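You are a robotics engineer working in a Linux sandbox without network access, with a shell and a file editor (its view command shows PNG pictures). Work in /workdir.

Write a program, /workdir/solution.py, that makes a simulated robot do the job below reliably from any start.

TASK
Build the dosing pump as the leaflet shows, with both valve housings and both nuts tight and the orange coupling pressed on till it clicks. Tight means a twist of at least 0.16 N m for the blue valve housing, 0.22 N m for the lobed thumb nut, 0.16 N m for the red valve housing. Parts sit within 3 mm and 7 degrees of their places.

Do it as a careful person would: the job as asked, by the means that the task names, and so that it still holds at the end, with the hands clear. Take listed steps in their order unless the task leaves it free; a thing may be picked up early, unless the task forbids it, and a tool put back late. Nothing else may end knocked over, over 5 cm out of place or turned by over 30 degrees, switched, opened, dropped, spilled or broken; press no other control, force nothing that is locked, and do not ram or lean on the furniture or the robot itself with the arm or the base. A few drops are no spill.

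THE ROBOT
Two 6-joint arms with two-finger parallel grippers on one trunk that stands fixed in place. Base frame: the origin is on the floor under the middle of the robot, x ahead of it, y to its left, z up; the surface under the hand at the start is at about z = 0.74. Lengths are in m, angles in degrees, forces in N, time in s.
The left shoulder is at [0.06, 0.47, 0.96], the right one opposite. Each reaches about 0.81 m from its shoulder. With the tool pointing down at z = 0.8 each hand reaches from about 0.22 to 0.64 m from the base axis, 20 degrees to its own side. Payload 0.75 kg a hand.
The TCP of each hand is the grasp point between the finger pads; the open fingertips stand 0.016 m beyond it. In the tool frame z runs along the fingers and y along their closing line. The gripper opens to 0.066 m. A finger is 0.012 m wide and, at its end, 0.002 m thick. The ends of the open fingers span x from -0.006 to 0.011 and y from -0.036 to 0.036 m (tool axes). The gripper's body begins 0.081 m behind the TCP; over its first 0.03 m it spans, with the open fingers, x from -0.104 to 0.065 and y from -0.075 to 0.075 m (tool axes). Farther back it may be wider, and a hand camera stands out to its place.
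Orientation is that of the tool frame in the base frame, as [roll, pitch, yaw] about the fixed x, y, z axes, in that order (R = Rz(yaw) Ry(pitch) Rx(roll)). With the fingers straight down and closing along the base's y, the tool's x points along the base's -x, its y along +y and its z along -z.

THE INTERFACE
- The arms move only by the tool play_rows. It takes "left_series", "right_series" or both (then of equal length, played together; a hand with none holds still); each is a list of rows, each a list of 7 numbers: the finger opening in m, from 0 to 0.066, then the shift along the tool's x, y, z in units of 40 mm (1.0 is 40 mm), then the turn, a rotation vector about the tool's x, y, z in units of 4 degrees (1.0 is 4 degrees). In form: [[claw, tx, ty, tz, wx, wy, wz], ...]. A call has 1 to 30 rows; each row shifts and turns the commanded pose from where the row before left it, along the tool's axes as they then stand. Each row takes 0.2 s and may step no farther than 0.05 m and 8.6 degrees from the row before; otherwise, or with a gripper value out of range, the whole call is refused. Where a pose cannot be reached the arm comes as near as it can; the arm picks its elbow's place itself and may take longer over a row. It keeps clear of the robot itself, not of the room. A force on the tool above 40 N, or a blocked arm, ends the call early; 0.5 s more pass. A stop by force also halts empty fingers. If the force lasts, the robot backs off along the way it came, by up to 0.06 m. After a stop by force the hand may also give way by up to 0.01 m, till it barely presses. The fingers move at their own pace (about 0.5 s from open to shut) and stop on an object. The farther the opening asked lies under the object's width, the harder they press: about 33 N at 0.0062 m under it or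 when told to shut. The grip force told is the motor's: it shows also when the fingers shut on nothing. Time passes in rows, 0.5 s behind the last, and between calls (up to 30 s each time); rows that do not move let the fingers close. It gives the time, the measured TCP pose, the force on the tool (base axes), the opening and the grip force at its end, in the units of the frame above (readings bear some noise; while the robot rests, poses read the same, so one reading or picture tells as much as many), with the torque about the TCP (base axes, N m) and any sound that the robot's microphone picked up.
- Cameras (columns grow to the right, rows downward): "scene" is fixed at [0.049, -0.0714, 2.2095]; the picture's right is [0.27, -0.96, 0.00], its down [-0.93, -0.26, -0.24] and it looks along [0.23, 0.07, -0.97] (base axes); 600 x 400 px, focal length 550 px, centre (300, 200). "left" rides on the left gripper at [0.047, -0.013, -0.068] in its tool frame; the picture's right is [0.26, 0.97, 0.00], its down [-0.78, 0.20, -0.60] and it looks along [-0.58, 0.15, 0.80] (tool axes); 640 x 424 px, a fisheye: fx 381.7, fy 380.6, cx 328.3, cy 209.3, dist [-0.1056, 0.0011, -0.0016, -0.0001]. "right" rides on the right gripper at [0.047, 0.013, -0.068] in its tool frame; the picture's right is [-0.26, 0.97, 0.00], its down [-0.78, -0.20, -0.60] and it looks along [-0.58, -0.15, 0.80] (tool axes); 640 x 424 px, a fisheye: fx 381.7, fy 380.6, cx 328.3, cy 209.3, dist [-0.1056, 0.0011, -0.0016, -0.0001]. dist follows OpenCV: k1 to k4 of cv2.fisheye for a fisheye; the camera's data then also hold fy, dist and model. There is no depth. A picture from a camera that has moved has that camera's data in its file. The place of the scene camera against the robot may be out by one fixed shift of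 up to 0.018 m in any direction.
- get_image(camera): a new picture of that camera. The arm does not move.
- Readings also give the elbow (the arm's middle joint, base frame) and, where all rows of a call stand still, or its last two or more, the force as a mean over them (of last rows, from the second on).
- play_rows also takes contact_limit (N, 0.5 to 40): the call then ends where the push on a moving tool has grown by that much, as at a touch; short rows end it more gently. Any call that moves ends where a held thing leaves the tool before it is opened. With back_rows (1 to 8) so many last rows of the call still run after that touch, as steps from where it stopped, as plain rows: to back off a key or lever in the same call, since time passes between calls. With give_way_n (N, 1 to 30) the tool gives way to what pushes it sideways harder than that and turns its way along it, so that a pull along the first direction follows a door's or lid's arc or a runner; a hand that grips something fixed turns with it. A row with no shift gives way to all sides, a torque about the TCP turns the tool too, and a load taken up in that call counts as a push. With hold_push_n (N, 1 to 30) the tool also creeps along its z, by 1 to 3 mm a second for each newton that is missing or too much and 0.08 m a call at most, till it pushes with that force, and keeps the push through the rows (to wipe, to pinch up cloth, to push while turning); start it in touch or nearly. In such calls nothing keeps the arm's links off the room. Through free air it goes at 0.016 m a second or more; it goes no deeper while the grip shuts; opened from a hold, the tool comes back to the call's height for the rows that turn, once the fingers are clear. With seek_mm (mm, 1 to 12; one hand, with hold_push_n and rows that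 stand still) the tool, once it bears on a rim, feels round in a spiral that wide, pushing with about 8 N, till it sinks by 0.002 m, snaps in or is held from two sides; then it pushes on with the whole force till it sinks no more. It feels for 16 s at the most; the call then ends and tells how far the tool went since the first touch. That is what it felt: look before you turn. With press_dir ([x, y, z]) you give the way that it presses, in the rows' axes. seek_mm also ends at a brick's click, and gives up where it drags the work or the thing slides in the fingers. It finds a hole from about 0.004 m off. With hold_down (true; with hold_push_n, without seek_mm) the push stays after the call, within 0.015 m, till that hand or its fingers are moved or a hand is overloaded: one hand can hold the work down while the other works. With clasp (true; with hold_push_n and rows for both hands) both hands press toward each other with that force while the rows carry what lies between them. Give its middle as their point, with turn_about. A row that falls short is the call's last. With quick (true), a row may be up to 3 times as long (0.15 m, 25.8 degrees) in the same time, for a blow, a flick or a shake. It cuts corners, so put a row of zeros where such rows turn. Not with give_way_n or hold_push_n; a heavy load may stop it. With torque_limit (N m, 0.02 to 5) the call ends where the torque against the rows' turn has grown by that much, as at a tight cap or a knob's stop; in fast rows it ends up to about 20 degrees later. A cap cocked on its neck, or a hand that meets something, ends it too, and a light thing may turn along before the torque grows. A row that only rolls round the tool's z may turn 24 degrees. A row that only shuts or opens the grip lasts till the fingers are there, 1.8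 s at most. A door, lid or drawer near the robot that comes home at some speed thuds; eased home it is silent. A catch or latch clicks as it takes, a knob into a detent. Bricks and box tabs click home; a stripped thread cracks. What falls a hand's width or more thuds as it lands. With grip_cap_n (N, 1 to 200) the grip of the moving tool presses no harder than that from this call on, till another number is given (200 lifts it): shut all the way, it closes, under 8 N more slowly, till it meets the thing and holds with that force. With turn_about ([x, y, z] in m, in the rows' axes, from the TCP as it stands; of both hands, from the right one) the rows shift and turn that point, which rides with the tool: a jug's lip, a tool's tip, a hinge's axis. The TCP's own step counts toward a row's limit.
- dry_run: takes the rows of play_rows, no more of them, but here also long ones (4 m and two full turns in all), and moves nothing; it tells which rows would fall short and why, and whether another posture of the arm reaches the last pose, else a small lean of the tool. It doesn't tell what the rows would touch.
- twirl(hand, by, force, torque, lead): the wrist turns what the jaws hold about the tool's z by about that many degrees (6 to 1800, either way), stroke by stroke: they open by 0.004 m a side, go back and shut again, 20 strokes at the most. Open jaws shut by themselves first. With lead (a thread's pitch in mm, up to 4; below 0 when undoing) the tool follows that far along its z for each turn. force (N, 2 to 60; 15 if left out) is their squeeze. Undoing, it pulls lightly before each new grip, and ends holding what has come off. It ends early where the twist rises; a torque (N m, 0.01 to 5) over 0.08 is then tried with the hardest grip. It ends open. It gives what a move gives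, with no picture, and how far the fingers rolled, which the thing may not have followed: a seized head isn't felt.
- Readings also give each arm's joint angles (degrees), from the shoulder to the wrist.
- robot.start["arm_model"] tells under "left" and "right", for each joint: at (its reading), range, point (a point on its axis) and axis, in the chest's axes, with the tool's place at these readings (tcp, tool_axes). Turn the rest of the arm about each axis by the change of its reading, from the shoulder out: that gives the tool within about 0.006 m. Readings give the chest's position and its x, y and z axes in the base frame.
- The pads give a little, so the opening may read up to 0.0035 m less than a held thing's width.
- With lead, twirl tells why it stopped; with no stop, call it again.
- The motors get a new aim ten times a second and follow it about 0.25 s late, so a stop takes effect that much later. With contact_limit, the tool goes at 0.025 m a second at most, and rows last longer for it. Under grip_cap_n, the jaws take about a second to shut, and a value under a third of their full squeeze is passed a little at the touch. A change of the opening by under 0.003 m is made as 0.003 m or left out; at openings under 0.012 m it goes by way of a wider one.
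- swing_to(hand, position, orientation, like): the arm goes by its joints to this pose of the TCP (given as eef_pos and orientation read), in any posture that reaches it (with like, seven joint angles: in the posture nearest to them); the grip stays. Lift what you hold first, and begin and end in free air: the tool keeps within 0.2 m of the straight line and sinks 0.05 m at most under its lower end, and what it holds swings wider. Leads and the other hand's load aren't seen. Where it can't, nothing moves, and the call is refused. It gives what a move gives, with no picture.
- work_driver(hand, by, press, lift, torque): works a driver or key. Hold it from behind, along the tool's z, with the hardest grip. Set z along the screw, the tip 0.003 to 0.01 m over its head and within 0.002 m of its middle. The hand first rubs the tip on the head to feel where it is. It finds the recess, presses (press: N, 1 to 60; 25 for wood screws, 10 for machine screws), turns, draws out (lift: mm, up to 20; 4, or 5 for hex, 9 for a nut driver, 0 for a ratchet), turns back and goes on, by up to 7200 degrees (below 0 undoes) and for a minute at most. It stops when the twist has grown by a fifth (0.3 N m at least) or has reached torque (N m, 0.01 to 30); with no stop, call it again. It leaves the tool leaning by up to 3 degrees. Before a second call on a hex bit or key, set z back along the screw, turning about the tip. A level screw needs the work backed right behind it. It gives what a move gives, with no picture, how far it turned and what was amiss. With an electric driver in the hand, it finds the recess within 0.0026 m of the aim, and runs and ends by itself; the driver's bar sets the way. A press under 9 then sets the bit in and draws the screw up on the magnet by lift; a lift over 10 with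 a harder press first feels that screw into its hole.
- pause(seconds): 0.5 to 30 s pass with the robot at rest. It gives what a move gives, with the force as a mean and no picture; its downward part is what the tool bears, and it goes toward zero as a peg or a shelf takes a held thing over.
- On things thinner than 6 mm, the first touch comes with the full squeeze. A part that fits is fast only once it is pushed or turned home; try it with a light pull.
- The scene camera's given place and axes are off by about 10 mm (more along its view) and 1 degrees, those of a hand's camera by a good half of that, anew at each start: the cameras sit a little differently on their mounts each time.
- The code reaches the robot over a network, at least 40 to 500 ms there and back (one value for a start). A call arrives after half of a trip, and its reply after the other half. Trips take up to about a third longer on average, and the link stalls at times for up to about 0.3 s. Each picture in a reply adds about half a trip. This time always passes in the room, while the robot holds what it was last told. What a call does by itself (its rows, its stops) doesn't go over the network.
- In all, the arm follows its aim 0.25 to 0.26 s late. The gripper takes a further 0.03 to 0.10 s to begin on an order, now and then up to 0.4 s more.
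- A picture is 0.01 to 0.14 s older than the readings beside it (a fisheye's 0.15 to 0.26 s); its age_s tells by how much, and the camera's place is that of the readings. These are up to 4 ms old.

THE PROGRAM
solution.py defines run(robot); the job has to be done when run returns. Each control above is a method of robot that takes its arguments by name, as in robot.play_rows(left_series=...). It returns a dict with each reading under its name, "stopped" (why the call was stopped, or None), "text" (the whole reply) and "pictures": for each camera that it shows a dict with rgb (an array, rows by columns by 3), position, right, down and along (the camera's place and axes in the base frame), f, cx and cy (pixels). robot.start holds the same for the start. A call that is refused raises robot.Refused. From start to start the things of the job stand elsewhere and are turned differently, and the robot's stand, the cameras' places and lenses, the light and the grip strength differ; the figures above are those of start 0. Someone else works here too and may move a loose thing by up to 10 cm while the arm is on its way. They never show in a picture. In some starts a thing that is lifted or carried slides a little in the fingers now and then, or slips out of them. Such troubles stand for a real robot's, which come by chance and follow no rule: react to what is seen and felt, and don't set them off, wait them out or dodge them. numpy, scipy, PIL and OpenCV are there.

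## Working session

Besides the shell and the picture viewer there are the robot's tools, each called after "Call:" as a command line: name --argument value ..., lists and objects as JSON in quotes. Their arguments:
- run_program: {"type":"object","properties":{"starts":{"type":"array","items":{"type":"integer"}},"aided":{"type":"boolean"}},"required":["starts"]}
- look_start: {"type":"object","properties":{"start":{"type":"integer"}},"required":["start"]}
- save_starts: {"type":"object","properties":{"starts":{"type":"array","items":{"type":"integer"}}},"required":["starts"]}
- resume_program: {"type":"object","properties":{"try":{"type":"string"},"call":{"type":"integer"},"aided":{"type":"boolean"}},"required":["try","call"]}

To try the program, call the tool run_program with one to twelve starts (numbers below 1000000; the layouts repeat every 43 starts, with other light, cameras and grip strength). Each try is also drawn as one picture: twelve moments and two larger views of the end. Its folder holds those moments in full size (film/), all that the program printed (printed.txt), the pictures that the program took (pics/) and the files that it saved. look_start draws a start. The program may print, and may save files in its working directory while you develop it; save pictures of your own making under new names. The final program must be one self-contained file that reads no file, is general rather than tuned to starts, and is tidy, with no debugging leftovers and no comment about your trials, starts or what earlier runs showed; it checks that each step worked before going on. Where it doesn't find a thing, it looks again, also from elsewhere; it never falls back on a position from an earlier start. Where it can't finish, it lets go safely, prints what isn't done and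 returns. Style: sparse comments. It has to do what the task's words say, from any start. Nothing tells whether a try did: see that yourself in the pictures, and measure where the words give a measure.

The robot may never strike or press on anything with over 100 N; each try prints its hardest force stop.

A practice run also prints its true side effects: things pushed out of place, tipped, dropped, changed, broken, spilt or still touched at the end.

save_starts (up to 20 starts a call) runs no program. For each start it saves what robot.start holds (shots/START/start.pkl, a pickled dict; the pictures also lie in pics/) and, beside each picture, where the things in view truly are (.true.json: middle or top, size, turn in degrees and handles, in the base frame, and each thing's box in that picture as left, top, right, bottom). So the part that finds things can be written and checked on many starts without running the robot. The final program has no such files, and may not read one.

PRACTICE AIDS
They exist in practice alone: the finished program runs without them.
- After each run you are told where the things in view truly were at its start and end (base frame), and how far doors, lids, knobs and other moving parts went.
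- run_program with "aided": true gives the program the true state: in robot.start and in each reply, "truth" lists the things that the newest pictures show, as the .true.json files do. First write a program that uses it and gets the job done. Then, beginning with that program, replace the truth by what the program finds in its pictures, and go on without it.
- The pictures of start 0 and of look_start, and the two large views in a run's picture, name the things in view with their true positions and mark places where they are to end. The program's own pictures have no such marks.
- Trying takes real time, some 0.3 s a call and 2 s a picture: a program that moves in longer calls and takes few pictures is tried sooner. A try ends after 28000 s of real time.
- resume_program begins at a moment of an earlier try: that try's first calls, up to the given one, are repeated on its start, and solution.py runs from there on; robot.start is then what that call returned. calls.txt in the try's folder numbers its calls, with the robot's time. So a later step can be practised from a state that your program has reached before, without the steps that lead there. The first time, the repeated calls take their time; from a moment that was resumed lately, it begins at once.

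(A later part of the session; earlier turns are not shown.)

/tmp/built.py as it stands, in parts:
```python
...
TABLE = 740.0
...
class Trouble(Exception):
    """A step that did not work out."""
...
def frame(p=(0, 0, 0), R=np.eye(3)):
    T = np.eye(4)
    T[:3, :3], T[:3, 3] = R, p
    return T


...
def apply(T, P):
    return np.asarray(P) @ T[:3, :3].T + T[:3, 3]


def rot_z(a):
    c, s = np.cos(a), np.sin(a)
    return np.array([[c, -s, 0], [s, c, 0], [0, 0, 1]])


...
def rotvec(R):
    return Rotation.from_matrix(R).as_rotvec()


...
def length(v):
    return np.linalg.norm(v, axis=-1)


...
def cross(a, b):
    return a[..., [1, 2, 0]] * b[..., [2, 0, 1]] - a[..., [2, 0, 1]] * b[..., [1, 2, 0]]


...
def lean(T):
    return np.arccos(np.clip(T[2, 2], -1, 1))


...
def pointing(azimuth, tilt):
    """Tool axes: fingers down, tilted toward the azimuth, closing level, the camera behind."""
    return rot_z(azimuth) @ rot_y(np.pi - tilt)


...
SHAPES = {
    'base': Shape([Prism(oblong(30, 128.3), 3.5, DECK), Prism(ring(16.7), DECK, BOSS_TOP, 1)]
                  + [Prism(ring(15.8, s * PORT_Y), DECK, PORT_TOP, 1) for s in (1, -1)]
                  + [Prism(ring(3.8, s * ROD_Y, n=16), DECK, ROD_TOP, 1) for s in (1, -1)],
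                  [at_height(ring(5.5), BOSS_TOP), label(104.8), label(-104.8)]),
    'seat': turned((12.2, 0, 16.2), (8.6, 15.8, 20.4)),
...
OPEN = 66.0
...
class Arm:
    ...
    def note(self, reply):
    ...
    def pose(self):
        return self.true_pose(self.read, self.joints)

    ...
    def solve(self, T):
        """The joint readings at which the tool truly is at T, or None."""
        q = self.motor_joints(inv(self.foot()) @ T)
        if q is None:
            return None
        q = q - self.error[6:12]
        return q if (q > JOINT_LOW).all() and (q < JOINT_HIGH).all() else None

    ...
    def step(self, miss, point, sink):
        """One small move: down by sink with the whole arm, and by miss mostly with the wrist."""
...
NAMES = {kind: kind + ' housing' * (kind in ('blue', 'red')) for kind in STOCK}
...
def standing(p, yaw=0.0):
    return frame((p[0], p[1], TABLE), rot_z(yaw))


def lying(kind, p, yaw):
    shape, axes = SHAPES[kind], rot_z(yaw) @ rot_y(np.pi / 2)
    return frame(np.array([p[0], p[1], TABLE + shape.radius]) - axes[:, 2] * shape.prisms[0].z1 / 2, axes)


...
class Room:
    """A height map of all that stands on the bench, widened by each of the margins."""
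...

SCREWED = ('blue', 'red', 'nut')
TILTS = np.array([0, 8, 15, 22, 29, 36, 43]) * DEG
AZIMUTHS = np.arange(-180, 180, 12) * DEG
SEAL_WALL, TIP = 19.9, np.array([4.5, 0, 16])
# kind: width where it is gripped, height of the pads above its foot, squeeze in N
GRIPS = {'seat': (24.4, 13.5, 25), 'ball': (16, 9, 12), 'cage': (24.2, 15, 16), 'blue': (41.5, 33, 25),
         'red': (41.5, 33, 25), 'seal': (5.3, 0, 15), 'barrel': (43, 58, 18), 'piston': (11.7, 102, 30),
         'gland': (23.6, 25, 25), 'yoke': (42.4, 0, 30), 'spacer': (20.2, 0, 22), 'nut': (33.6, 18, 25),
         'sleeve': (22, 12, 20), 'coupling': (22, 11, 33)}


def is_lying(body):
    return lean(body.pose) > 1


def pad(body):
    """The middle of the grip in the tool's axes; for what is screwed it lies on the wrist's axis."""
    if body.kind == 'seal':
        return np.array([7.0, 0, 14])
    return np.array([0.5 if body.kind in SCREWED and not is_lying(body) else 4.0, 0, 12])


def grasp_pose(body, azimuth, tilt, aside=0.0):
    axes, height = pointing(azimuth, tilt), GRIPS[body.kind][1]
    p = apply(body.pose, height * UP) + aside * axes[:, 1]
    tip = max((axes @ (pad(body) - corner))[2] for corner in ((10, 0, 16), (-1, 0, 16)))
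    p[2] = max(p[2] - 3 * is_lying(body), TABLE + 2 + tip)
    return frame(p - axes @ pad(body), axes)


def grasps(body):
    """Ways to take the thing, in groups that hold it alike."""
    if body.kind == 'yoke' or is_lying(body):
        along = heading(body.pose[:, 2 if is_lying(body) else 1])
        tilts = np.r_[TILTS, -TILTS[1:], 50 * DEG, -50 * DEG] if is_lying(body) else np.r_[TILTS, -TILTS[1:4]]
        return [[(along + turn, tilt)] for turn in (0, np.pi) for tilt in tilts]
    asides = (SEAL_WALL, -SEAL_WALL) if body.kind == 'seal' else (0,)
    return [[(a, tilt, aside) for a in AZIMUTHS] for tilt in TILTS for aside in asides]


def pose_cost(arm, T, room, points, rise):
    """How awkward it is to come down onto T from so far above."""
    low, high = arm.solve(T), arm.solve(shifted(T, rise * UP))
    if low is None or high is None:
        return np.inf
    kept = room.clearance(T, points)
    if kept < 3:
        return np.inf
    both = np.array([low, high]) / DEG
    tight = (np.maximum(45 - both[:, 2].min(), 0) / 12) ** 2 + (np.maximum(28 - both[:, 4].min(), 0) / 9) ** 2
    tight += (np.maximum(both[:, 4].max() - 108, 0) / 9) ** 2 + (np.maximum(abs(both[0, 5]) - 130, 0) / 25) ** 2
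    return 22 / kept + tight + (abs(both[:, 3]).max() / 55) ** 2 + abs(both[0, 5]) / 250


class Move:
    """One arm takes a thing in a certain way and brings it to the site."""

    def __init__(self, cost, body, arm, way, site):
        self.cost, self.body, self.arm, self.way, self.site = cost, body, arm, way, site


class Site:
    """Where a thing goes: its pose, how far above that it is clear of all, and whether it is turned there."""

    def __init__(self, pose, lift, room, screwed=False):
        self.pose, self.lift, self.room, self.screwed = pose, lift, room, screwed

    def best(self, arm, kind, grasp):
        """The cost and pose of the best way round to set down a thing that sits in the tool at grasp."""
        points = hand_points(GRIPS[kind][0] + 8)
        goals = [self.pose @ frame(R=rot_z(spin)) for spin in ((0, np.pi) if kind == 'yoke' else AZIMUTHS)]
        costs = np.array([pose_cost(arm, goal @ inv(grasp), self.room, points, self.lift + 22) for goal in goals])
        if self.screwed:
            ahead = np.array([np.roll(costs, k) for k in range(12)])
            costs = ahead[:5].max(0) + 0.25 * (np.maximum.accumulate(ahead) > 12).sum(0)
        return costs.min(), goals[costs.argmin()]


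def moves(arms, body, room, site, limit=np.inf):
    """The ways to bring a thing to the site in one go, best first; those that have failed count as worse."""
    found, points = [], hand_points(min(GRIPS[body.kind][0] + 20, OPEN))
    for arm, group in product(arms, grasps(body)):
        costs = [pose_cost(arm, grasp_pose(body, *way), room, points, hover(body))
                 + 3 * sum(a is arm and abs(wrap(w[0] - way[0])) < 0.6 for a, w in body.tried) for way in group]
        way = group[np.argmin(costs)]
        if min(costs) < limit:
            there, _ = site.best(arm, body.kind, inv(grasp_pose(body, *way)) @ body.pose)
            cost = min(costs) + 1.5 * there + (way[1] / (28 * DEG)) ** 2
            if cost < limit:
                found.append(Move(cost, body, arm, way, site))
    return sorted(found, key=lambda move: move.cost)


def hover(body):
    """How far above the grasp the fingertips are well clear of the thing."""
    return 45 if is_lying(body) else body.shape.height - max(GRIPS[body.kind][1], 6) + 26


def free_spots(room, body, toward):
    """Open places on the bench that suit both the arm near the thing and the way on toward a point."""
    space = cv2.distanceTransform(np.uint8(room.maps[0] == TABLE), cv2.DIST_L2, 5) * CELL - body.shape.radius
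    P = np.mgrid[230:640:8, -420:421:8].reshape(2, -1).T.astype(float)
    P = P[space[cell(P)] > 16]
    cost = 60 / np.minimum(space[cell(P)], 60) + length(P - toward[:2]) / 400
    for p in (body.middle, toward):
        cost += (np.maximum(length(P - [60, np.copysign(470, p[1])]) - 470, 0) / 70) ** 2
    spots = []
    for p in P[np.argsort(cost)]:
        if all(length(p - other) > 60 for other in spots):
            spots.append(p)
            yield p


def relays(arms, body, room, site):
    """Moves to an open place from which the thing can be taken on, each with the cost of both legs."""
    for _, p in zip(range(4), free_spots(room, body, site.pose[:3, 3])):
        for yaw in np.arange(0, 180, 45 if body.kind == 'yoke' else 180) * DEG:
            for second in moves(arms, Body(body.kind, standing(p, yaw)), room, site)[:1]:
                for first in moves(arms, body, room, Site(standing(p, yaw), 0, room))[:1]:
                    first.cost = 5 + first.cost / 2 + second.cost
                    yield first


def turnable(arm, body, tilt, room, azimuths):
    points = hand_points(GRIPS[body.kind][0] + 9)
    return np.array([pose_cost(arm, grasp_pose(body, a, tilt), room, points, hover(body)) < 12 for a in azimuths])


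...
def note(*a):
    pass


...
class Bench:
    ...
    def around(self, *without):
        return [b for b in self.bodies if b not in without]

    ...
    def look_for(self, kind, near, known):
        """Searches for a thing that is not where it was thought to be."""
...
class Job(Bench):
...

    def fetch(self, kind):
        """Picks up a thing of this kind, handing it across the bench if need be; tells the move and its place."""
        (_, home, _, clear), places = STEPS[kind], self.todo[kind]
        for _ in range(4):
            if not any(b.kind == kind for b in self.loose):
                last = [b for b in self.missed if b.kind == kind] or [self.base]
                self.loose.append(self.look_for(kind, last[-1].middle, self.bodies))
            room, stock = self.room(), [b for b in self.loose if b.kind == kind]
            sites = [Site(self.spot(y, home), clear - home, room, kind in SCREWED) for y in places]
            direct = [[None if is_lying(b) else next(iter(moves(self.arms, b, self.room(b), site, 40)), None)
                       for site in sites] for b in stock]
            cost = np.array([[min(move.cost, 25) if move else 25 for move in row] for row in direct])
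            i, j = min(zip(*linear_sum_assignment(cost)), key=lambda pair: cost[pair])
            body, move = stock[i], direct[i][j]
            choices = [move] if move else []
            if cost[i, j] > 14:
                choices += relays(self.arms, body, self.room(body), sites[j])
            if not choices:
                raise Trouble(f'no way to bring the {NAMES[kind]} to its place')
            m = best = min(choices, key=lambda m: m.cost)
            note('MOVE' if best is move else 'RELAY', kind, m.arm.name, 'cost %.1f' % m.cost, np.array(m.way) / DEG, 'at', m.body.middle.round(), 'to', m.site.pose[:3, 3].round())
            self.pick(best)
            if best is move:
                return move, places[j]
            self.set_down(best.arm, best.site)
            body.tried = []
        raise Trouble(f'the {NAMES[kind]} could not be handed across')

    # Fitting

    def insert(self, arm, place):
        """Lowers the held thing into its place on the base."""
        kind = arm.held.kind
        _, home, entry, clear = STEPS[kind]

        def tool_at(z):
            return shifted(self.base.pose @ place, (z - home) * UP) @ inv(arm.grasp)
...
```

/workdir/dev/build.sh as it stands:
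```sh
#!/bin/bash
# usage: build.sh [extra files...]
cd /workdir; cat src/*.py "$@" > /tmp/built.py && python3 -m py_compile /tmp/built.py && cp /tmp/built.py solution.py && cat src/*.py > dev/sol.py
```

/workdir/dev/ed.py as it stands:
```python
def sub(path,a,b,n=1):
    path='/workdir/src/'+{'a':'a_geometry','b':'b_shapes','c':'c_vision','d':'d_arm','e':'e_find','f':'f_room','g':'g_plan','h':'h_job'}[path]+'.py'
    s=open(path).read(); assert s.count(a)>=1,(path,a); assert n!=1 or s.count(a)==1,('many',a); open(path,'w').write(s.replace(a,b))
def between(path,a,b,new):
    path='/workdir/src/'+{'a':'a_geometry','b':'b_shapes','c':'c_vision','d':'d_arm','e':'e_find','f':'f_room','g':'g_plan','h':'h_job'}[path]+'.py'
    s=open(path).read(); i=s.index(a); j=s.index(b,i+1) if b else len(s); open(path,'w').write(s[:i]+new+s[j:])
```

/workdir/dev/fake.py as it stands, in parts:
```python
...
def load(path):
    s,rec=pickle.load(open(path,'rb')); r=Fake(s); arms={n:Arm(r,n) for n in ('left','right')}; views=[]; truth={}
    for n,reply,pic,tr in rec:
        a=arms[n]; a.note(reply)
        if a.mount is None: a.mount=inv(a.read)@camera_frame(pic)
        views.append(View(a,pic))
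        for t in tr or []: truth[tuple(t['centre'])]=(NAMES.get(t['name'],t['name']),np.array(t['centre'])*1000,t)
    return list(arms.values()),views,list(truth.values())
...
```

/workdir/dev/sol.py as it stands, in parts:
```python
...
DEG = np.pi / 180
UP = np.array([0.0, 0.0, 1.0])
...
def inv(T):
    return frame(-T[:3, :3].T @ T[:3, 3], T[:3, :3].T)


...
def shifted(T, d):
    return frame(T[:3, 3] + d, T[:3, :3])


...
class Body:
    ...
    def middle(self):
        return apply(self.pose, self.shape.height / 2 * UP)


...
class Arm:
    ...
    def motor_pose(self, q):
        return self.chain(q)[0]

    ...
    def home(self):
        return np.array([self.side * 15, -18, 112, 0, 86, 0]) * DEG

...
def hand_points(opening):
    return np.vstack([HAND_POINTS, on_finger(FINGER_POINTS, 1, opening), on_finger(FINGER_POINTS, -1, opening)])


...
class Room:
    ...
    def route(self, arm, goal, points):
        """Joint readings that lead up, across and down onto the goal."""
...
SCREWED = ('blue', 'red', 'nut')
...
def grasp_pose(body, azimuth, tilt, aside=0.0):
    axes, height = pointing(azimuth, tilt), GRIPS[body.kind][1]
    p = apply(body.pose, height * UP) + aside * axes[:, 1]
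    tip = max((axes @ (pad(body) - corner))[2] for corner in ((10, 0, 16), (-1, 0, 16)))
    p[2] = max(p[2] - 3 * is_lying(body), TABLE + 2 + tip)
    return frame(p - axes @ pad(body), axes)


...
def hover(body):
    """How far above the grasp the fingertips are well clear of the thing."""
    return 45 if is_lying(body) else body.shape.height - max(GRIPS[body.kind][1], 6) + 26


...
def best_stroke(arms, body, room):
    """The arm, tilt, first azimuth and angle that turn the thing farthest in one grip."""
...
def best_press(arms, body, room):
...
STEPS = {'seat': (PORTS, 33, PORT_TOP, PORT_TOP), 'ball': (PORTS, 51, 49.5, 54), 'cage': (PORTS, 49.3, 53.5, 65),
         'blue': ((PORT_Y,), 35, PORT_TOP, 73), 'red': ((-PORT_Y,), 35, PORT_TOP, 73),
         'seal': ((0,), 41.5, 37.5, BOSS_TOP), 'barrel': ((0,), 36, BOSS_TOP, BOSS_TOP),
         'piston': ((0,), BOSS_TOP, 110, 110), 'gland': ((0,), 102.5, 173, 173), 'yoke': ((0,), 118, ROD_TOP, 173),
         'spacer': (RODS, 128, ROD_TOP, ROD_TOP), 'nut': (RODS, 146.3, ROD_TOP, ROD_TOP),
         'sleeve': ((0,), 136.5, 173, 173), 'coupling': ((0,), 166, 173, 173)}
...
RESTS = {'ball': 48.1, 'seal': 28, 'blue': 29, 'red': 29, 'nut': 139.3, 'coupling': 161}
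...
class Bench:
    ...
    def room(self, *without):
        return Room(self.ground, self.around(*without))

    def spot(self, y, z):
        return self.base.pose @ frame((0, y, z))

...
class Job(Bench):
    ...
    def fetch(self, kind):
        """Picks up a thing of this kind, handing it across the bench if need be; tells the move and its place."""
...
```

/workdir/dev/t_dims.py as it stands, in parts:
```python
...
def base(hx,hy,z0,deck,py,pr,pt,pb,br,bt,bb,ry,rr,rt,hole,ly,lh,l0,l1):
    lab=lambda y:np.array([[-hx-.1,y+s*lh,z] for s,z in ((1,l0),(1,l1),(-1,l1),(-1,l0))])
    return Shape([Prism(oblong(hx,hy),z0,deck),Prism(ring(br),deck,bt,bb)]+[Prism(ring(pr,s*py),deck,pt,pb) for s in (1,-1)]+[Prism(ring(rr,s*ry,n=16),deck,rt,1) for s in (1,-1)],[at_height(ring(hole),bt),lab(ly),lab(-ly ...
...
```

View /tmp/a.png

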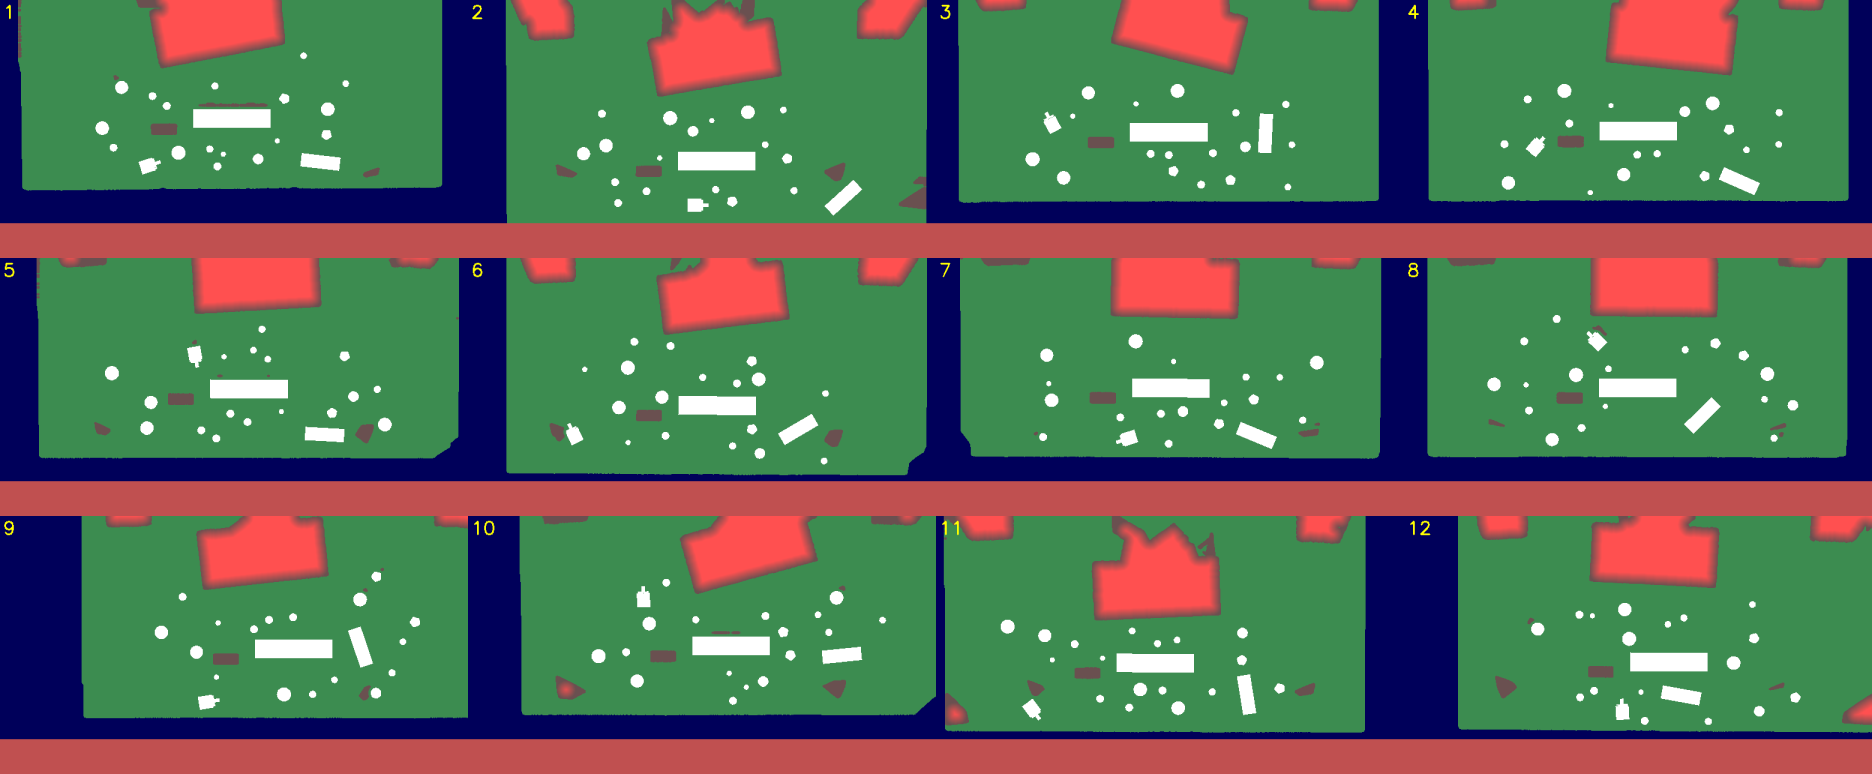

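```bash
cd /workdir/dev; cat > t_plan.py <<'E'
from fake import *
import sol
class Dry(Job):
    def pick(s,move): move.arm.held=move.body; move.arm.grasp=inv(grasp_pose(move.body,*move.way))@move.body.pose; s.log.append(f"{move.body.kind}{'' if move.site.lift else '*'}{move.arm.name[0].upper()}{move.cost:.0f}/{move.way[1]/DEG:.0f}"); s.check(move.arm,shifted(grasp_pose(move.body,*move.way),hover(move.body)*UP))
    def check(s,arm,T):
        arm.allows=lambda p:True; q=arm.home(); arm.joints=q; arm.read=arm.motor_pose(q)
        pts=hand_points(50)
        try: s.room(arm.held).route(arm,T,pts)
        except Trouble as t: s.log.append(f'<<{t}>>')
    def set_down(s,arm,site): arm.held.pose=site.pose; arm.held=None
def load_sv(path):
    d=pickle.load(open(path,'rb')); job=Dry.__new__(Dry); job.__dict__.update(d['job']); job.missed=[]; job.log=[]
    job.loose=[Body(*b[:2]) for b in d['loose']]; job.fitted=[]; job.base=Body(*d['base'][:2]); job.arms=[]
    for s in d['arms']:
        a=Arm.__new__(Arm); a.__dict__.update(s); job.arms.append(a)
    job.todo={k:list(v[0]) for k,v in STEPS.items()}
    return job
def dry(job,upto=None):
    for kind in STEPS:
        if kind==upto: return
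        while job.todo[kind]:
            try: move,y=job.fetch(kind); body=move.body; move.arm.held=None
            except Trouble as t:
                y=job.todo[kind][0]; body=[b for b in job.loose if b.kind==kind][0]; job.log.append(f'<<{t} {body.middle.round()}>>')
            job.loose.remove(body); job.fitted.append(body); job.todo[kind].remove(y); body.pose=job.spot(y,RESTS.get(kind,STEPS[kind][1]))
            try:
                if kind in SCREWED: a,t,_,ang=best_stroke(job.arms,body,job.room(body)); job.log.append(f'({a.name[0]}{t/DEG:.0f}:{ang/DEG:.0f})')
                if kind=='coupling': a,w=best_press(job.arms,body,job.room(body)); job.log.append(f'({a.name[0]}{w[1]/DEG:.0f})')
            except Trouble as t: job.log.append(f'<<{t}>>')
if __name__=='__main__':
    for s in sys.argv[1:]:
        job=load_sv(f'sv{s}.pkl'); t0=time.time(); dry(job); print(s,job.base.middle[:2].round(),'%.0fs'%(time.time()-t0),*job.log)
E
(python3 t_plan.py 1 2 3 4 5 6 & python3 t_plan.py 7 8 9 10 11 12; wait)
```

```text
1 [524.   6.] 17s seatR4/22 seatL5/15 ballR4/15 ballL4/15 cageL8/8 cage*L15/0 cageR8/8 blueL8/8 (l8:100) red*L16/-36 redR8/15 (r8:85) sealL10/43 barrelL8/36 pistonL5/36 glandR10/43 yokeR11/43 spacerR6/22 spacerR10/43 nutR6/29 (r22:90) nut*R12/0 nutL6/22 (l22:100) <<no way to bring the sleeve to its place [632.  63. 751.]>> couplingR7/29 (l29)
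2 [382. -49.] 16s seatL4/15 seat*L11/0 seatR4/15 ballL4/15 ballR4/15 cageL6/0 cageR11/36 blueL7/15 (l8:105) <<no way to bring the red housing to its place [235.  13. 761.]>> (r8:110) sealL11/43 barrelL4/15 pistonL4/22 glandR5/8 yokeR6/-8 spacerR5/8 spacerR6/15 nutR3/0 (r0:240) nutR4/8 (l0:240) sleeveR8/0 couplingR5/0 (r0)
3 [478.   3.] 17s seatL4/22 seatR4/22 ballL3/15 ball*L10/0 ballR3/15 cageR6/0 cageL6/0 blueL7/15 (l8:110) red*L15/-36 redR7/15 (r8:105) sealL11/43 barrelL7/22 pistonR5/22 glandR10/43 yokeR9/-22 spacerR7/15 spacerR9/36 nutR5/15 (r15:140) nutL5/22 (l15:130) sleeveR9/22 couplingR6/22 (r22)
4 [481.  -2.] 18s seatL4/22 seat*L11/0 seatR4/15 ballL4/15 ballR5/29 cageL6/0 cageR6/0 blueL6/15 (l8:105) red*L16/-36 redR7/8 (r8:105) sealL11/43 barrelL7/22 pistonR4/29 glandR7/29 yokeR10/29 spacerR6/15 spacerR10/43 nutR5/15 (r15:130) nutR14/29 (l15:140) sleeveR9/22 couplingL7/29 (l22)
5 [483. -51.] 19s seatR4/15 seatL4/15 ballR4/15 ball*L13/36 ballL3/15 cageR6/0 cageL8/8 blueL8/15 (l8:95) red*L16/-29 redR7/15 (r8:110) sealL10/43 barrelL7/36 pistonR4/15 glandR7/15 yokeR6/-22 spacerR9/36 spacerR13/43 nutR3/8 (r0:240) nutR10/22 (l22:80) sleeveR6/15 <<no way to bring the coupling to its place [682. -94. 753.]>> (r15)
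6 [427. -51.] 17s seatL4/22 seatR6/22 ballL4/15 ball*L10/0 ballR3/15 cageR9/22 cageL9/29 blueL6/22 (l8:110) red*L16/-43 redR7/15 (r8:110) sealL10/43 barrelL7/22 pistonR3/8 glandR6/8 yokeR5/8 spacerR5/0 spacerR8/15 nutR4/8 (r0:240) nutR5/15 (r8:110) <<no way to bring the sleeve to its place [521.  -4. 751.]>> couplingR5/8 (r0)
7 [486.  -4.] 19s seatL5/15 seatR6/22 ballL5/15 <<no way to bring the ball to its place [574. -13. 748.]>> cageR6/0 cageL8/0 blueL7/15 (l8:100) red*L19/-29 redR7/15 (r8:105) <<no way to bring the seal to its place [641. 113. 744.]>> barrelL7/22 pistonR4/29 glandR8/29 yokeR10/29 spacerR6/15 spacerR9/36 nutR5/15 (r15:130) nutL7/36 (l15:120) sleeveR10/22 couplingR7/22 (r22)
8 [486.  -0.] 16s seatL4/15 seat*L10/0 seatR4/22 ballL4/15 ballR6/29 cageL8/0 cage*L13/29 cageR6/0 blueL7/15 (l8:105) <<no way to bring the red housing to its place [647. 142. 761.]>> (r8:100) sealL10/43 barrelL7/22 pistonR5/29 glandR8/29 yokeR8/29 spacerR6/15 <<no way to bring the spacer to its place [549.  97. 746.]>> nutR5/15 (r15:130) nutR14/29 (l15:125) sleeveR10/22 couplingR6/22 (r22)
9 [ 476. -200.] 26s seatR5/15 seat*L12/22 seatR5/22 ballR4/15 ball*L11/22 ballR4/15 cageR6/0 cageR9/15 blueL12/43 (r8:40) red*L15/-36 redR7/15 (r8:105) sealR13/43 barrel*L10/0 barrelR3/0 pistonR3/0 glandR5/0 yokeR6/0 spacerR5/0 spacerR5/0 nutR3/0 (r0:240) nutR4/22 (r0:240) sleeveR8/0 couplingR5/0 (r0)
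10 [486. -98.] 24s seatR4/22 seatL4/15 ballL4/22 ballR5/15 cageR6/0 <<no way to bring the cage to its place [697. 118. 752.]>> blueL9/22 (l15:65) <<no way to bring the red housing to its place [650. 194. 761.]>> (r8:105) seal*L17/0 sealR11/43 barrelL9/43 pistonR3/8 glandR5/8 yokeR6/8 spacerR5/0 spacerR6/15 nutR3/0 (r0:240) nutR6/15 (r15:130) sleeve*L17/36 sleeveR8/8 couplingR5/8 (r8)
11 [429.  48.] 18s seatR5/22 seatL5/15 ballL4/15 ballL9/29 cageL6/0 cageL10/29 blueL6/15 (l8:105) <<no way to bring the red housing to its place [269. 454. 761.]>> (r8:105) sealL11/43 barrelL3/8 pistonR4/29 glandL6/8 yokeR9/-22 spacerR13/43 <<no way to bring the spacer to its place [536. 125. 746.]>> nutR5/15 (l15:130) nut*R10/0 nutL3/0 (l0:240) sleeveL9/29 <<no way to bring the coupling to its place [494.  40. 753.]>> (l8)
12 [ 432. -104.] 19s seatL5/15 seat*L12/8 seatR5/15 ballL3/15 ballR3/15 cageR6/0 cageL8/8 blueL7/15 (l8:85) red*L16/-29 redR7/15 (r8:105) seal*L17/22 sealL10/43 barrelL6/36 pistonR3/0 glandR5/0 yokeR5/8 spacerR5/8 spacerR6/15 nutR3/0 (r0:240) nutR4/8 (r0:240) sleeveR7/0 couplingR6/8 (r0)
```

```bash
cd /workdir/dev; cat > x1.py <<'E'
from t_plan import *
import json
for s in range(1,13):
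    job=load_sv(f'sv{s}.pkl'); b=job.base.middle
    D=sorted([(min(length((x.middle-a.shoulder)[:2]) for a in job.arms),x.kind,(x.middle-b)[:2].round()) for x in job.loose],key=lambda t:-t[0])
    print(s,b[:2].round(),job.arms[0].shoulder.round(),*[f'{d:.0f} {k} {p}' for d,k,p in D[:3]])
R={}
for s in range(1,13):
    job=load_sv(f'sv{s}.pkl'); b=job.base.middle
    for x in job.loose: R.setdefault(x.kind,[]).append((x.middle-b)[:2])
for k,v in R.items(): v=np.array(v); print(k,v.min(0).round(),v.max(0).round())
E
python3 x1.py; python3 - <<'E'
import pickle
d=pickle.load(open('/workdir/shots/1/start.pkl','rb')); m=d['arm_model']['left']
print({k:v for k,v in m.items() if k in('range',)})
E
```

```text
1 [524.   6.] [ 60. 470. 960.] 714 spacer [ 209. -239.] 702 sleeve [108.  57.] 610 nut [  66. -175.]
2 [382. -49.] [ 60. 470. 960.] 632 ball [134.  16.] 610 piston [99. 79.] 591 seal [143. 155.]
3 [478.   3.] [ 60. 470. 960.] 712 gland [138. -29.] 625 ball [ 94. 109.] 584 blue [131. 268.]
4 [481.  -2.] [ 60. 470. 960.] 634 ball [86. 91.] 600 seal [135. 247.] 581 cage [-78.   4.]
5 [483. -51.] [ 60. 470. 960.] 726 coupling [199. -44.] 688 ball [107.  83.] 684 spacer [129. -15.]
6 [427. -51.] [ 60. 470. 960.] 674 cage [198. 155.] 656 sleeve [94. 48.] 630 seat [213. 276.]
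7 [486.  -4.] [ 60. 470. 960.] 688 ball [88. -9.] 682 seal [156. 118.] 557 seat [-86.  33.]
8 [486.  -0.] [ 60. 470. 960.] 685 cage [229. 270.] 672 red [161. 142.] 635 coupling [ 127. -158.]
9 [ 476. -200.] [ 60. 470. 960.] 661 seat [173. 370.] 657 nut [ 241. -276.] 653 ball [ 86. 252.]
10 [486. -98.] [ 60. 470. 960.] 728 cage [211. 216.] 683 sleeve [ 87. 118.] 652 red [164. 293.]
11 [429.  48.] [ 60. 470. 960.] 630 spacer [ 77. -73.] 611 coupling [65. -8.] 588 spacer [107.  77.]
12 [ 432. -104.] [ 60. 470. 960.] 694 barrel [175. 147.] 630 seal [ 77. 132.] 620 spacer [126.   3.]
blue [-173.   49.] [131. 443.]
cage [-196. -108.] [229. 446.]
gland [-150. -486.] [164. -29.]
seat [-166. -147.] [213. 426.]
spacer [-185. -505.] [209.  98.]
nut [-160. -421.] [241. -15.]
sleeve [-198. -470.] [108. 118.]
yoke [-166. -422.] [  6. -41.]
red [-176.   62.] [164. 480.]
coupling [-135. -439.] [199.  74.]
seal [-152.   33.] [156. 493.]
ball [-205. -151.] [154. 441.]
piston [-164. -517.] [100.  79.]
barrel [-172.   50.] [175. 479.]
{'range': [[-175.0, 175.0], [-104.0, 70.0], [0.0, 0.0], [2.0, 178.0], [-175.0, 175.0], [-105.0, 126.0], [-175.0, 175.0]]}
```

```bash
cd /workdir/dev; cp -r ../src /workdir/src_034; cat > e1.py <<'E'
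from ed import *
between('g','SCREWED = (','def pose_cost','''SCREWED = ('blue', 'red', 'nut')
TILTS = np.arange(7) * 7.2 * DEG
AZIMUTHS = np.arange(-180, 180, 12) * DEG
SEAL_WALL, TIP = 19.9, np.array([4.5, 0, 16])
# kind: width where it is gripped, height of the pads above its foot, squeeze in N
GRIPS = {'seat': (24.4, 13.5, 25), 'ball': (16, 9, 12), 'cage': (24.2, 15, 16), 'blue': (41.5, 33, 25),
         'red': (41.5, 33, 25), 'seal': (5.3, 4, 15), 'barrel': (43, 58, 18), 'piston': (11.7, 102, 30),
         'gland': (23.6, 25, 25), 'yoke': (42.4, 5, 30), 'spacer': (20.2, 5.5, 22), 'nut': (33.6, 18, 25),
         'sleeve': (22, 12, 20), 'coupling': (22, 11, 33)}


def is_lying(pose):
    return abs(pose[2, 2]) < 0.5


def plain(body):
    """The thing's pose, less the turn of a nut's lobes."""
    return frame(body.pose[:3, 3]) if body.kind == 'nut' and lean(body.pose) < 0.5 else body.pose


def pad(kind, pitch=0.0):
    """The middle of the grip in the tool's axes; for what is screwed it lies on the wrist's axis."""
    if kind == 'seal':
        return np.array([7.0, 0, 14])
    if abs(pitch) > 45 * DEG:
        return np.array([4.0, 0, 10])
    return np.array([0.5 if kind in SCREWED else 4.0, 0, 12])


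def gripping(kind, pitch, aside=0.0):
    """The tool's pose in a thing's own axes, with the fingers pitched against its axis."""
    axes, middle = pointing(0, pitch), pad(kind, pitch)
    tip = max((axes @ (middle - corner))[2] for corner in ((10, 0, 16), (-1, 0, 16)))
    return frame(np.array([0, aside, max(GRIPS[kind][1], 2 + tip)]) - axes @ middle, axes)


def grasp_pose(body, azimuth, tilt):
    return frame(body.pose[:3, 3], rot_z(azimuth)) @ gripping(body.kind, tilt)


def grips_of(kind):
    """The pitches and offsets with which a thing may be gripped."""
    pitches = np.arange(-25, 25) * 7.2 * DEG
    return list(product(pitches, (SEAL_WALL, -SEAL_WALL) if kind == 'seal' else (0,)))


def hover(kind, pose):
    """How far above the grasp the fingertips are well clear of the thing."""
    shape, height = SHAPES[kind], max(GRIPS[kind][1], 6)
    return 26 + (shape.radius if is_lying(pose) else shape.height - height if pose[2, 2] > 0 else height)


''')
sub('g','''    low, high = arm.solve(T), arm.solve(shifted(T, rise * UP))
    if low is None or high is None:
        return np.inf
''','''    if T[2, 2] > -0.35 or abs(T[2, 1]) > 0.45:
        return np.inf
    low = arm.solve(T)
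    high = None if low is None else arm.solve(shifted(T, rise * UP))
    if high is None or apply(T, points)[:, 2].min() < TABLE + 1.5:
        return np.inf
''')
between('g','class Move:','def free_spots','''class Site:
    """A pose in which a thing is taken or set down; lift is how far above it the way is clear of all."""

    def __init__(self, kind, pose, room, lift=None, shunned=()):
        self.kind, self.pose, self.room, self.shunned, self.on_base = kind, pose, room, shunned, lift is not None
        self.rise = lift + 22 if self.on_base else hover(kind, pose)
        self.points = hand_points(min(GRIPS[kind][0] + (8 if self.on_base else 20), OPEN))
        self.tables = {}

    def best(self, arm, grip):
        """The cost and the best way round, for a tool that lies at grip in the thing's axes."""
        spins = np.array([-0.5, 0.5]) * np.pi if self.kind == 'yoke' else AZIMUTHS
        if self.kind == 'yoke':
            spins = spins + np.pi * (abs(grip[1, 1]) < 0.5) / 2
        tools = [self.pose @ frame(R=rot_z(spin)) @ grip for spin in spins]
        costs = np.array([pose_cost(arm, T, self.room, self.points, self.rise) for T in tools])
        for other, axes in self.shunned:
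            costs += [3 * (other is arm and length(rotvec(T[:3, :3] @ axes.T)) < 0.6) for T in tools]
        if self.on_base and self.kind in SCREWED:
            ahead = np.array([np.roll(costs, k) for k in range(12)])
            costs = ahead[:5].max(0) + 0.25 * (np.maximum.accumulate(ahead) > 12).sum(0)
        T = tools[costs.argmin()]
        return costs.min() + (np.arccos(-T[2, 2]) / (40 * DEG)) ** 2 + (T[2, 1] / 0.3) ** 2, spins[costs.argmin()]

    def table(self, arm):
        """The cost and the best way round for each grip."""
        if arm not in self.tables:
            self.tables[arm] = np.array([self.best(arm, gripping(self.kind, *grip)) for grip in grips_of(self.kind)])
        return self.tables[arm]

    def ease(self, arms, enough):
        """The cost of the best grip, or of the first that is good enough."""
        least = np.inf
        for grip, arm in product(sorted(grips_of(self.kind), key=lambda grip: abs(grip[0] - 0.2)), arms):
            least = min(least, self.best(arm, gripping(self.kind, *grip))[0])
            if least < enough:
                break
        return least


class Move:
    """The best arm and grip to bring a thing from one site to another."""

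    def __init__(self, arms, start, site):
        costs = np.array([start.table(arm)[:, 0] + (1.5 if site.on_base else 1) * site.table(arm)[:, 0] for arm in arms])
        a, k = np.unravel_index(costs.argmin(), costs.shape)
        self.cost, self.arm, self.site = costs[a, k], arms[a], site
        pitch, aside = grips_of(site.kind)[k]
        self.grip = frame(R=rot_z(start.table(self.arm)[k, 1])) @ gripping(site.kind, pitch, aside)
        self.pad = pad(site.kind, pitch)


''')
between('g','def relays(','def turnable','''def first_move(arms, body, start, goal, room, direct=True):
    """The first of the moves that bring a thing to the goal, by way of open places in the room if need be."""
    best = Move(arms, start, goal)
    if direct and best.cost < 14:
        return best
    spots = [p for _, p in zip(range(5), free_spots(room, body, goal.pose[:3, 3]))]
    yaws = np.arange(0, 180, 45 if body.kind == 'yoke' else 180) * DEG
    options, onward = [best] * direct, {goal: 0}
    for poses in ([standing(p, yaw) for p in spots for yaw in yaws],
                  [lying(body.kind, p, yaw * DEG) for p in spots[:3] for yaw in range(0, 360, 45)]):
        sites = [Site(body.kind, pose, room) for pose in poses]
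        for site in sites + sites:
            onward[site] = min(Move(arms, site, to).cost * (1 if to is goal else 0.5) + cost + 5
                               for to, cost in onward.items() if to is not site)
        for site in sites:
            options.append(Move(arms, start, site))
            options[-1].cost = options[-1].cost / 2 + onward[site]
        if min((move.cost for move in options), default=np.inf) < 27 or lean(body.pose) < 0.5:
            break
    return min((move for move in options if move.cost < np.inf), key=lambda move: move.cost, default=None)


''')
sub('g','''room, points, hover(body)) < 12 for a in azimuths])''','''room, points, 20) < 12 for a in azimuths])''')
between('h','    def fetch(self, kind):','    # Fitting','''    def foreseen(self, kind, loose, *without):
        """The room as it will be when the things of this kind have been fitted."""
        kinds = list(STEPS)[:list(STEPS).index(kind) + 1]
        built = [Body(k, self.spot(y, STEPS[k][1])) for k in kinds for y in self.todo[k]]
        return Room(self.ground, [b for b in self.around(*without) if loose or b in self.fitted or b.kind not in kinds] + built)

    def site(self, kind, y, room):
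        _, home, _, clear = STEPS[kind]
        return Site(kind, self.spot(y, home), room, clear - home)

    def start(self, body, room):
        return Site(body.kind, plain(body), room, shunned=body.tried)

    def relay(self, body, move):
        note('RELAY', body.kind, move.arm.name, 'cost %.1f' % move.cost, 'at', body.middle.round(), 'to', move.site.pose[:3, 3].round(), 'lean %.0f' % (lean(move.site.pose) / DEG))
        self.pick(body, move)
        self.set_down(move.arm, move.site)
        body.tried = []

    def clear_ahead(self, kind):
        """Moves the parts to open places that would be hard to get at once the pump has grown by this step."""
        kinds = list(STEPS)
        for body in [b for b in self.loose if kinds.index(b.kind) >= kinds.index(kind)]:
            def ease(room):
                return self.start(body, room).ease(self.arms, 9)

            if ease(self.foreseen(body.kind, False, body)) < 13:
                continue
            now = ease(self.room(body))
            if any(ease(self.foreseen(k, False, body)) < now - 1 for k in kinds[kinds.index(kind):kinds.index(body.kind) + 1]):
                continue
            goal = self.site(body.kind, self.todo[body.kind][0], self.room(*self.loose))
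            move = first_move(self.arms, body, self.start(body, self.room(body)), goal, self.foreseen(body.kind, True, body), False)
            if move:
                self.relay(body, move)

    def fetch(self, kind):
        """Picks up a thing of this kind, handing it across the bench if need be; tells the move and its place."""
        places = self.todo[kind]
        for _ in range(5):
            if not any(b.kind == kind for b in self.loose):
                last = [b for b in self.missed if b.kind == kind] or [self.base]
                self.loose.append(self.look_for(kind, last[-1].middle, self.bodies))
            stock = [b for b in self.loose if b.kind == kind]
            starts, sites = [self.start(b, self.room(b)) for b in stock], [self.site(kind, y, self.room()) for y in places]
            cost = np.array([[min(Move(self.arms, start, site).cost, 25) for site in sites] for start in starts])
            i, j = min(zip(*linear_sum_assignment(cost)), key=lambda pair: cost[pair])
            body = stock[i]
            move = first_move(self.arms, body, starts[i], sites[j], self.room(body))
            if move is None:
                raise Trouble(f'no way to bring the {NAMES[kind]} to its place')
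            if move.site is not sites[j]:
                self.relay(body, move)
                continue
            note('MOVE', kind, move.arm.name, 'cost %.1f' % move.cost, 'at', body.middle.round(), 'to', move.site.pose[:3, 3].round())
            self.pick(body, move)
            return move, places[j]
        raise Trouble(f'the {NAMES[kind]} could not be handed across')

''')
sub('h','is_lying(body)','is_lying(body.pose)',0)
E
python3 e1.py; ./build.sh; python3 - <<'E'
s=open('t_plan.py').read()
i=s.index('    def pick('); j=s.index('    def check(')
s=s[:i]+'''    def pick(s,body,move):
        T=plain(body)@move.grip; move.arm.held=body; move.arm.grasp=inv(T)@body.pose
        s.log.append(f"{body.kind}{'' if move.site.on_base else '~' if is_lying(move.site.pose) else '*'}{move.arm.name[0].upper()}{move.cost:.0f}/{np.arctan2(move.grip[:3,2]@np.cross(move.grip[:3,1],UP),-move.grip[2,2])/DEG:.0f}"); s.check(move.arm,shifted(T,hover(body.kind,body.pose)*UP))
'''+s[j:]
s=s.replace("        while job.todo[kind]:\n","        job.clear_ahead(kind)\n        while job.todo[kind]:\n").replace("body=move.body; move.arm.held=None","body=move.arm.held; move.arm.held=None")
open('t_plan.py','w').write(s)
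E
(python3 t_plan.py 1 2 3 4 5 6 & python3 t_plan.py 7 8 9 10 11 12; wait)
```

```text
1 [524.   6.] 31s sleeve*L15/-36 seatL5/14 seatR5/22 ballR4/14 ballL4/14 cageL8/7 cage*L14/0 cageR8/7 blueL8/14 (l7:100) red*L16/50 redR8/22 (r7:100) sealL7/-36 barrelL7/-29 pistonL5/36 glandR9/-36 yokeR12/-36 spacerR6/22 spacerR12/43 nutR6/29 (r22:100) nut*R13/0 nutL6/22 (l22:110) sleeveL11/-36 couplingR7/29 (l29)
2 [382. -49.] 33s seatL5/22 seat*L11/0 seatR5/22 ballL4/14 ballR4/14 cageL6/0 cageR11/-36 blueL7/7 (l14:125) red*L20/65 redR7/22 (r7:105) sealL8/-36 barrelL4/-14 pistonL4/22 glandR5/7 yokeR6/-7 spacerR5/7 spacerR6/-14 nutR3/0 (r0:240) nutR4/7 (l0:240) sleeveL9/22 couplingR5/0 (r0)
3 [478.   3.] 24s seatR4/14 seatL4/22 ballL4/14 ballL13/-43 cageR6/0 cageL6/0 blueL7/14 (l7:105) red*L15/50 redR7/14 (r7:105) sealL7/-36 barrelL5/-22 pistonR5/29 glandR9/36 yokeR8/-29 spacerR6/14 spacerR9/-36 nutR5/14 (r14:145) nutL5/22 (l14:140) sleeveR9/22 couplingR6/22 (r22)
4 [481.  -2.] 30s seatL4/14 seat*L11/0 seatR5/22 ballL4/22 ballR5/29 cageR6/0 cageL8/0 blueL7/22 (l7:100) red*L16/50 redR8/7 (r7:100) sealL8/-36 barrelL5/-22 pistonR4/29 glandR7/29 yokeR9/-29 spacerR6/14 spacerR9/-36 nutR5/14 (r14:135) nut*R11/0 nutL5/14 (l7:110) sleeveR10/22 couplingL8/29 (l22)
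7 [486.  -4.] 35s seatL5/-7 seatR5/-22 ballL5/-7 <<no way to bring the ball to its place [574. -13. 748.]>> cageR6/0 cageL8/0 blueL6/14 (l7:100) red*L17/50 redR7/14 (r7:100) sealL19/-43 barrelL5/-22 pistonR4/29 glandR8/29 yokeR8/-29 spacerR6/14 spacerR9/-36 nutR5/14 (r14:140) nutL7/36 (l14:130) sleeveR9/22 couplingR7/22 (r22)
8 [486.  -0.] 40s seatL4/22 seat*L10/0 seatR4/22 ballL3/14 ballR6/29 cageL8/0 cage*L13/29 cageR6/0 blueL7/14 (l7:105) red~L22/94 redR14/-43 (r7:100) sealL8/-36 barrelL5/-22 pistonR5/29 glandR8/-29 yokeR8/-29 spacerR6/14 spacerL12/36 nutR5/22 (r14:130) nut*R12/7 nutL6/22 (l14:130) sleeveR10/-29 couplingR6/22 (r22)
9 [ 476. -200.] 26s seatR5/-22 seat*L11/22 seatR5/-7 ballR4/14 ballL9/-36 cageR6/0 cageR9/14 blueL13/43 (r7:40) redR12/-43 (r7:100) sealR7/-36 barrel*L10/0 barrelR3/0 pistonR3/0 glandR5/0 yokeR6/0 spacerR5/0 spacerR5/0 nutR3/0 (r0:240) nutR4/22 (r0:240) sleeveR8/0 couplingR5/0 (r0)
10 [486. -98.] 38s seatR4/22 seatL5/14 ballL4/22 ballR4/-22 cageR6/0 <<no way to bring the cage to its place [697. 118. 752.]>> blueL9/22 (l14:70) red~L23/-108 redR14/-50 (r7:100) sealL11/-43 barrelL10/43 pistonR3/7 glandR5/7 yokeR6/7 spacerR6/0 spacerR6/14 nutR3/0 (r0:240) nutR6/22 (r14:140) sleeve*L16/-36 sleeveR8/7 couplingR5/7 (r7)
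11 [429.  48.] 77s seatR4/22 seatL5/14 ballL4/14 ballL7/-36 cageL8/0 cageL10/-22 blueL7/14 (l7:100) red~L24/94 redR16/43 (r7:100) sealL9/-36 barrelL3/0 pistonR5/29 glandL6/7 yokeR8/-29 spacerL10/-7 spacerR11/29 nutR5/14 (l14:140) nut*R10/0 nutL3/0 (l0:240) sleeveL10/29 <<no way to bring the coupling to its place [494.  40. 753.]>> (l7)
12 [ 432. -104.] 23s seatL4/22 seatR7/-29 ballL3/14 ballR4/14 cageR6/0 cageL8/7 blueL7/14 (l7:90) red*L16/50 redR7/14 (r7:100) sealL10/-36 barrelL7/36 pistonR3/0 glandR5/0 yokeR5/7 spacerR5/7 spacerR6/14 nutR3/0 (r0:240) nutR4/7 (r0:240) sleeveR7/-7 couplingR6/7 (r0)/workdir/dev/sol.py:1270: RuntimeWarning: invalid value encountered in arccos
  return costs.min() + (np.arccos(-T[2, 2]) / (40 * DEG)) ** 2 + (T[2, 1] / 0.3) ** 2, spins[costs.argmin()]
Traceback (most recent call last):
  File "/workdir/dev/t_plan.py", line 35, in <module>
    job=load_sv(f'sv{s}.pkl'); t0=time.time(); dry(job); print(s,job.base.middle[:2].round(),'%.0fs'%(time.time()-t0),*job.log)
                                               ~~~^^^^^
  File "/workdir/dev/t_plan.py", line 25, in dry
    try: move,y=job.fetch(kind); body=move.arm.held; move.arm.held=None
                ~~~~~~~~~^^^^^^
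  File "/workdir/dev/sol.py", line 1735, in fetch
    i, j = min(zip(*linear_sum_assignment(cost)), key=lambda pair: cost[pair])
                    ~~~~~~~~~~~~~~~~~~~~~^^^^^^
ValueError: matrix contains invalid numeric entries
```

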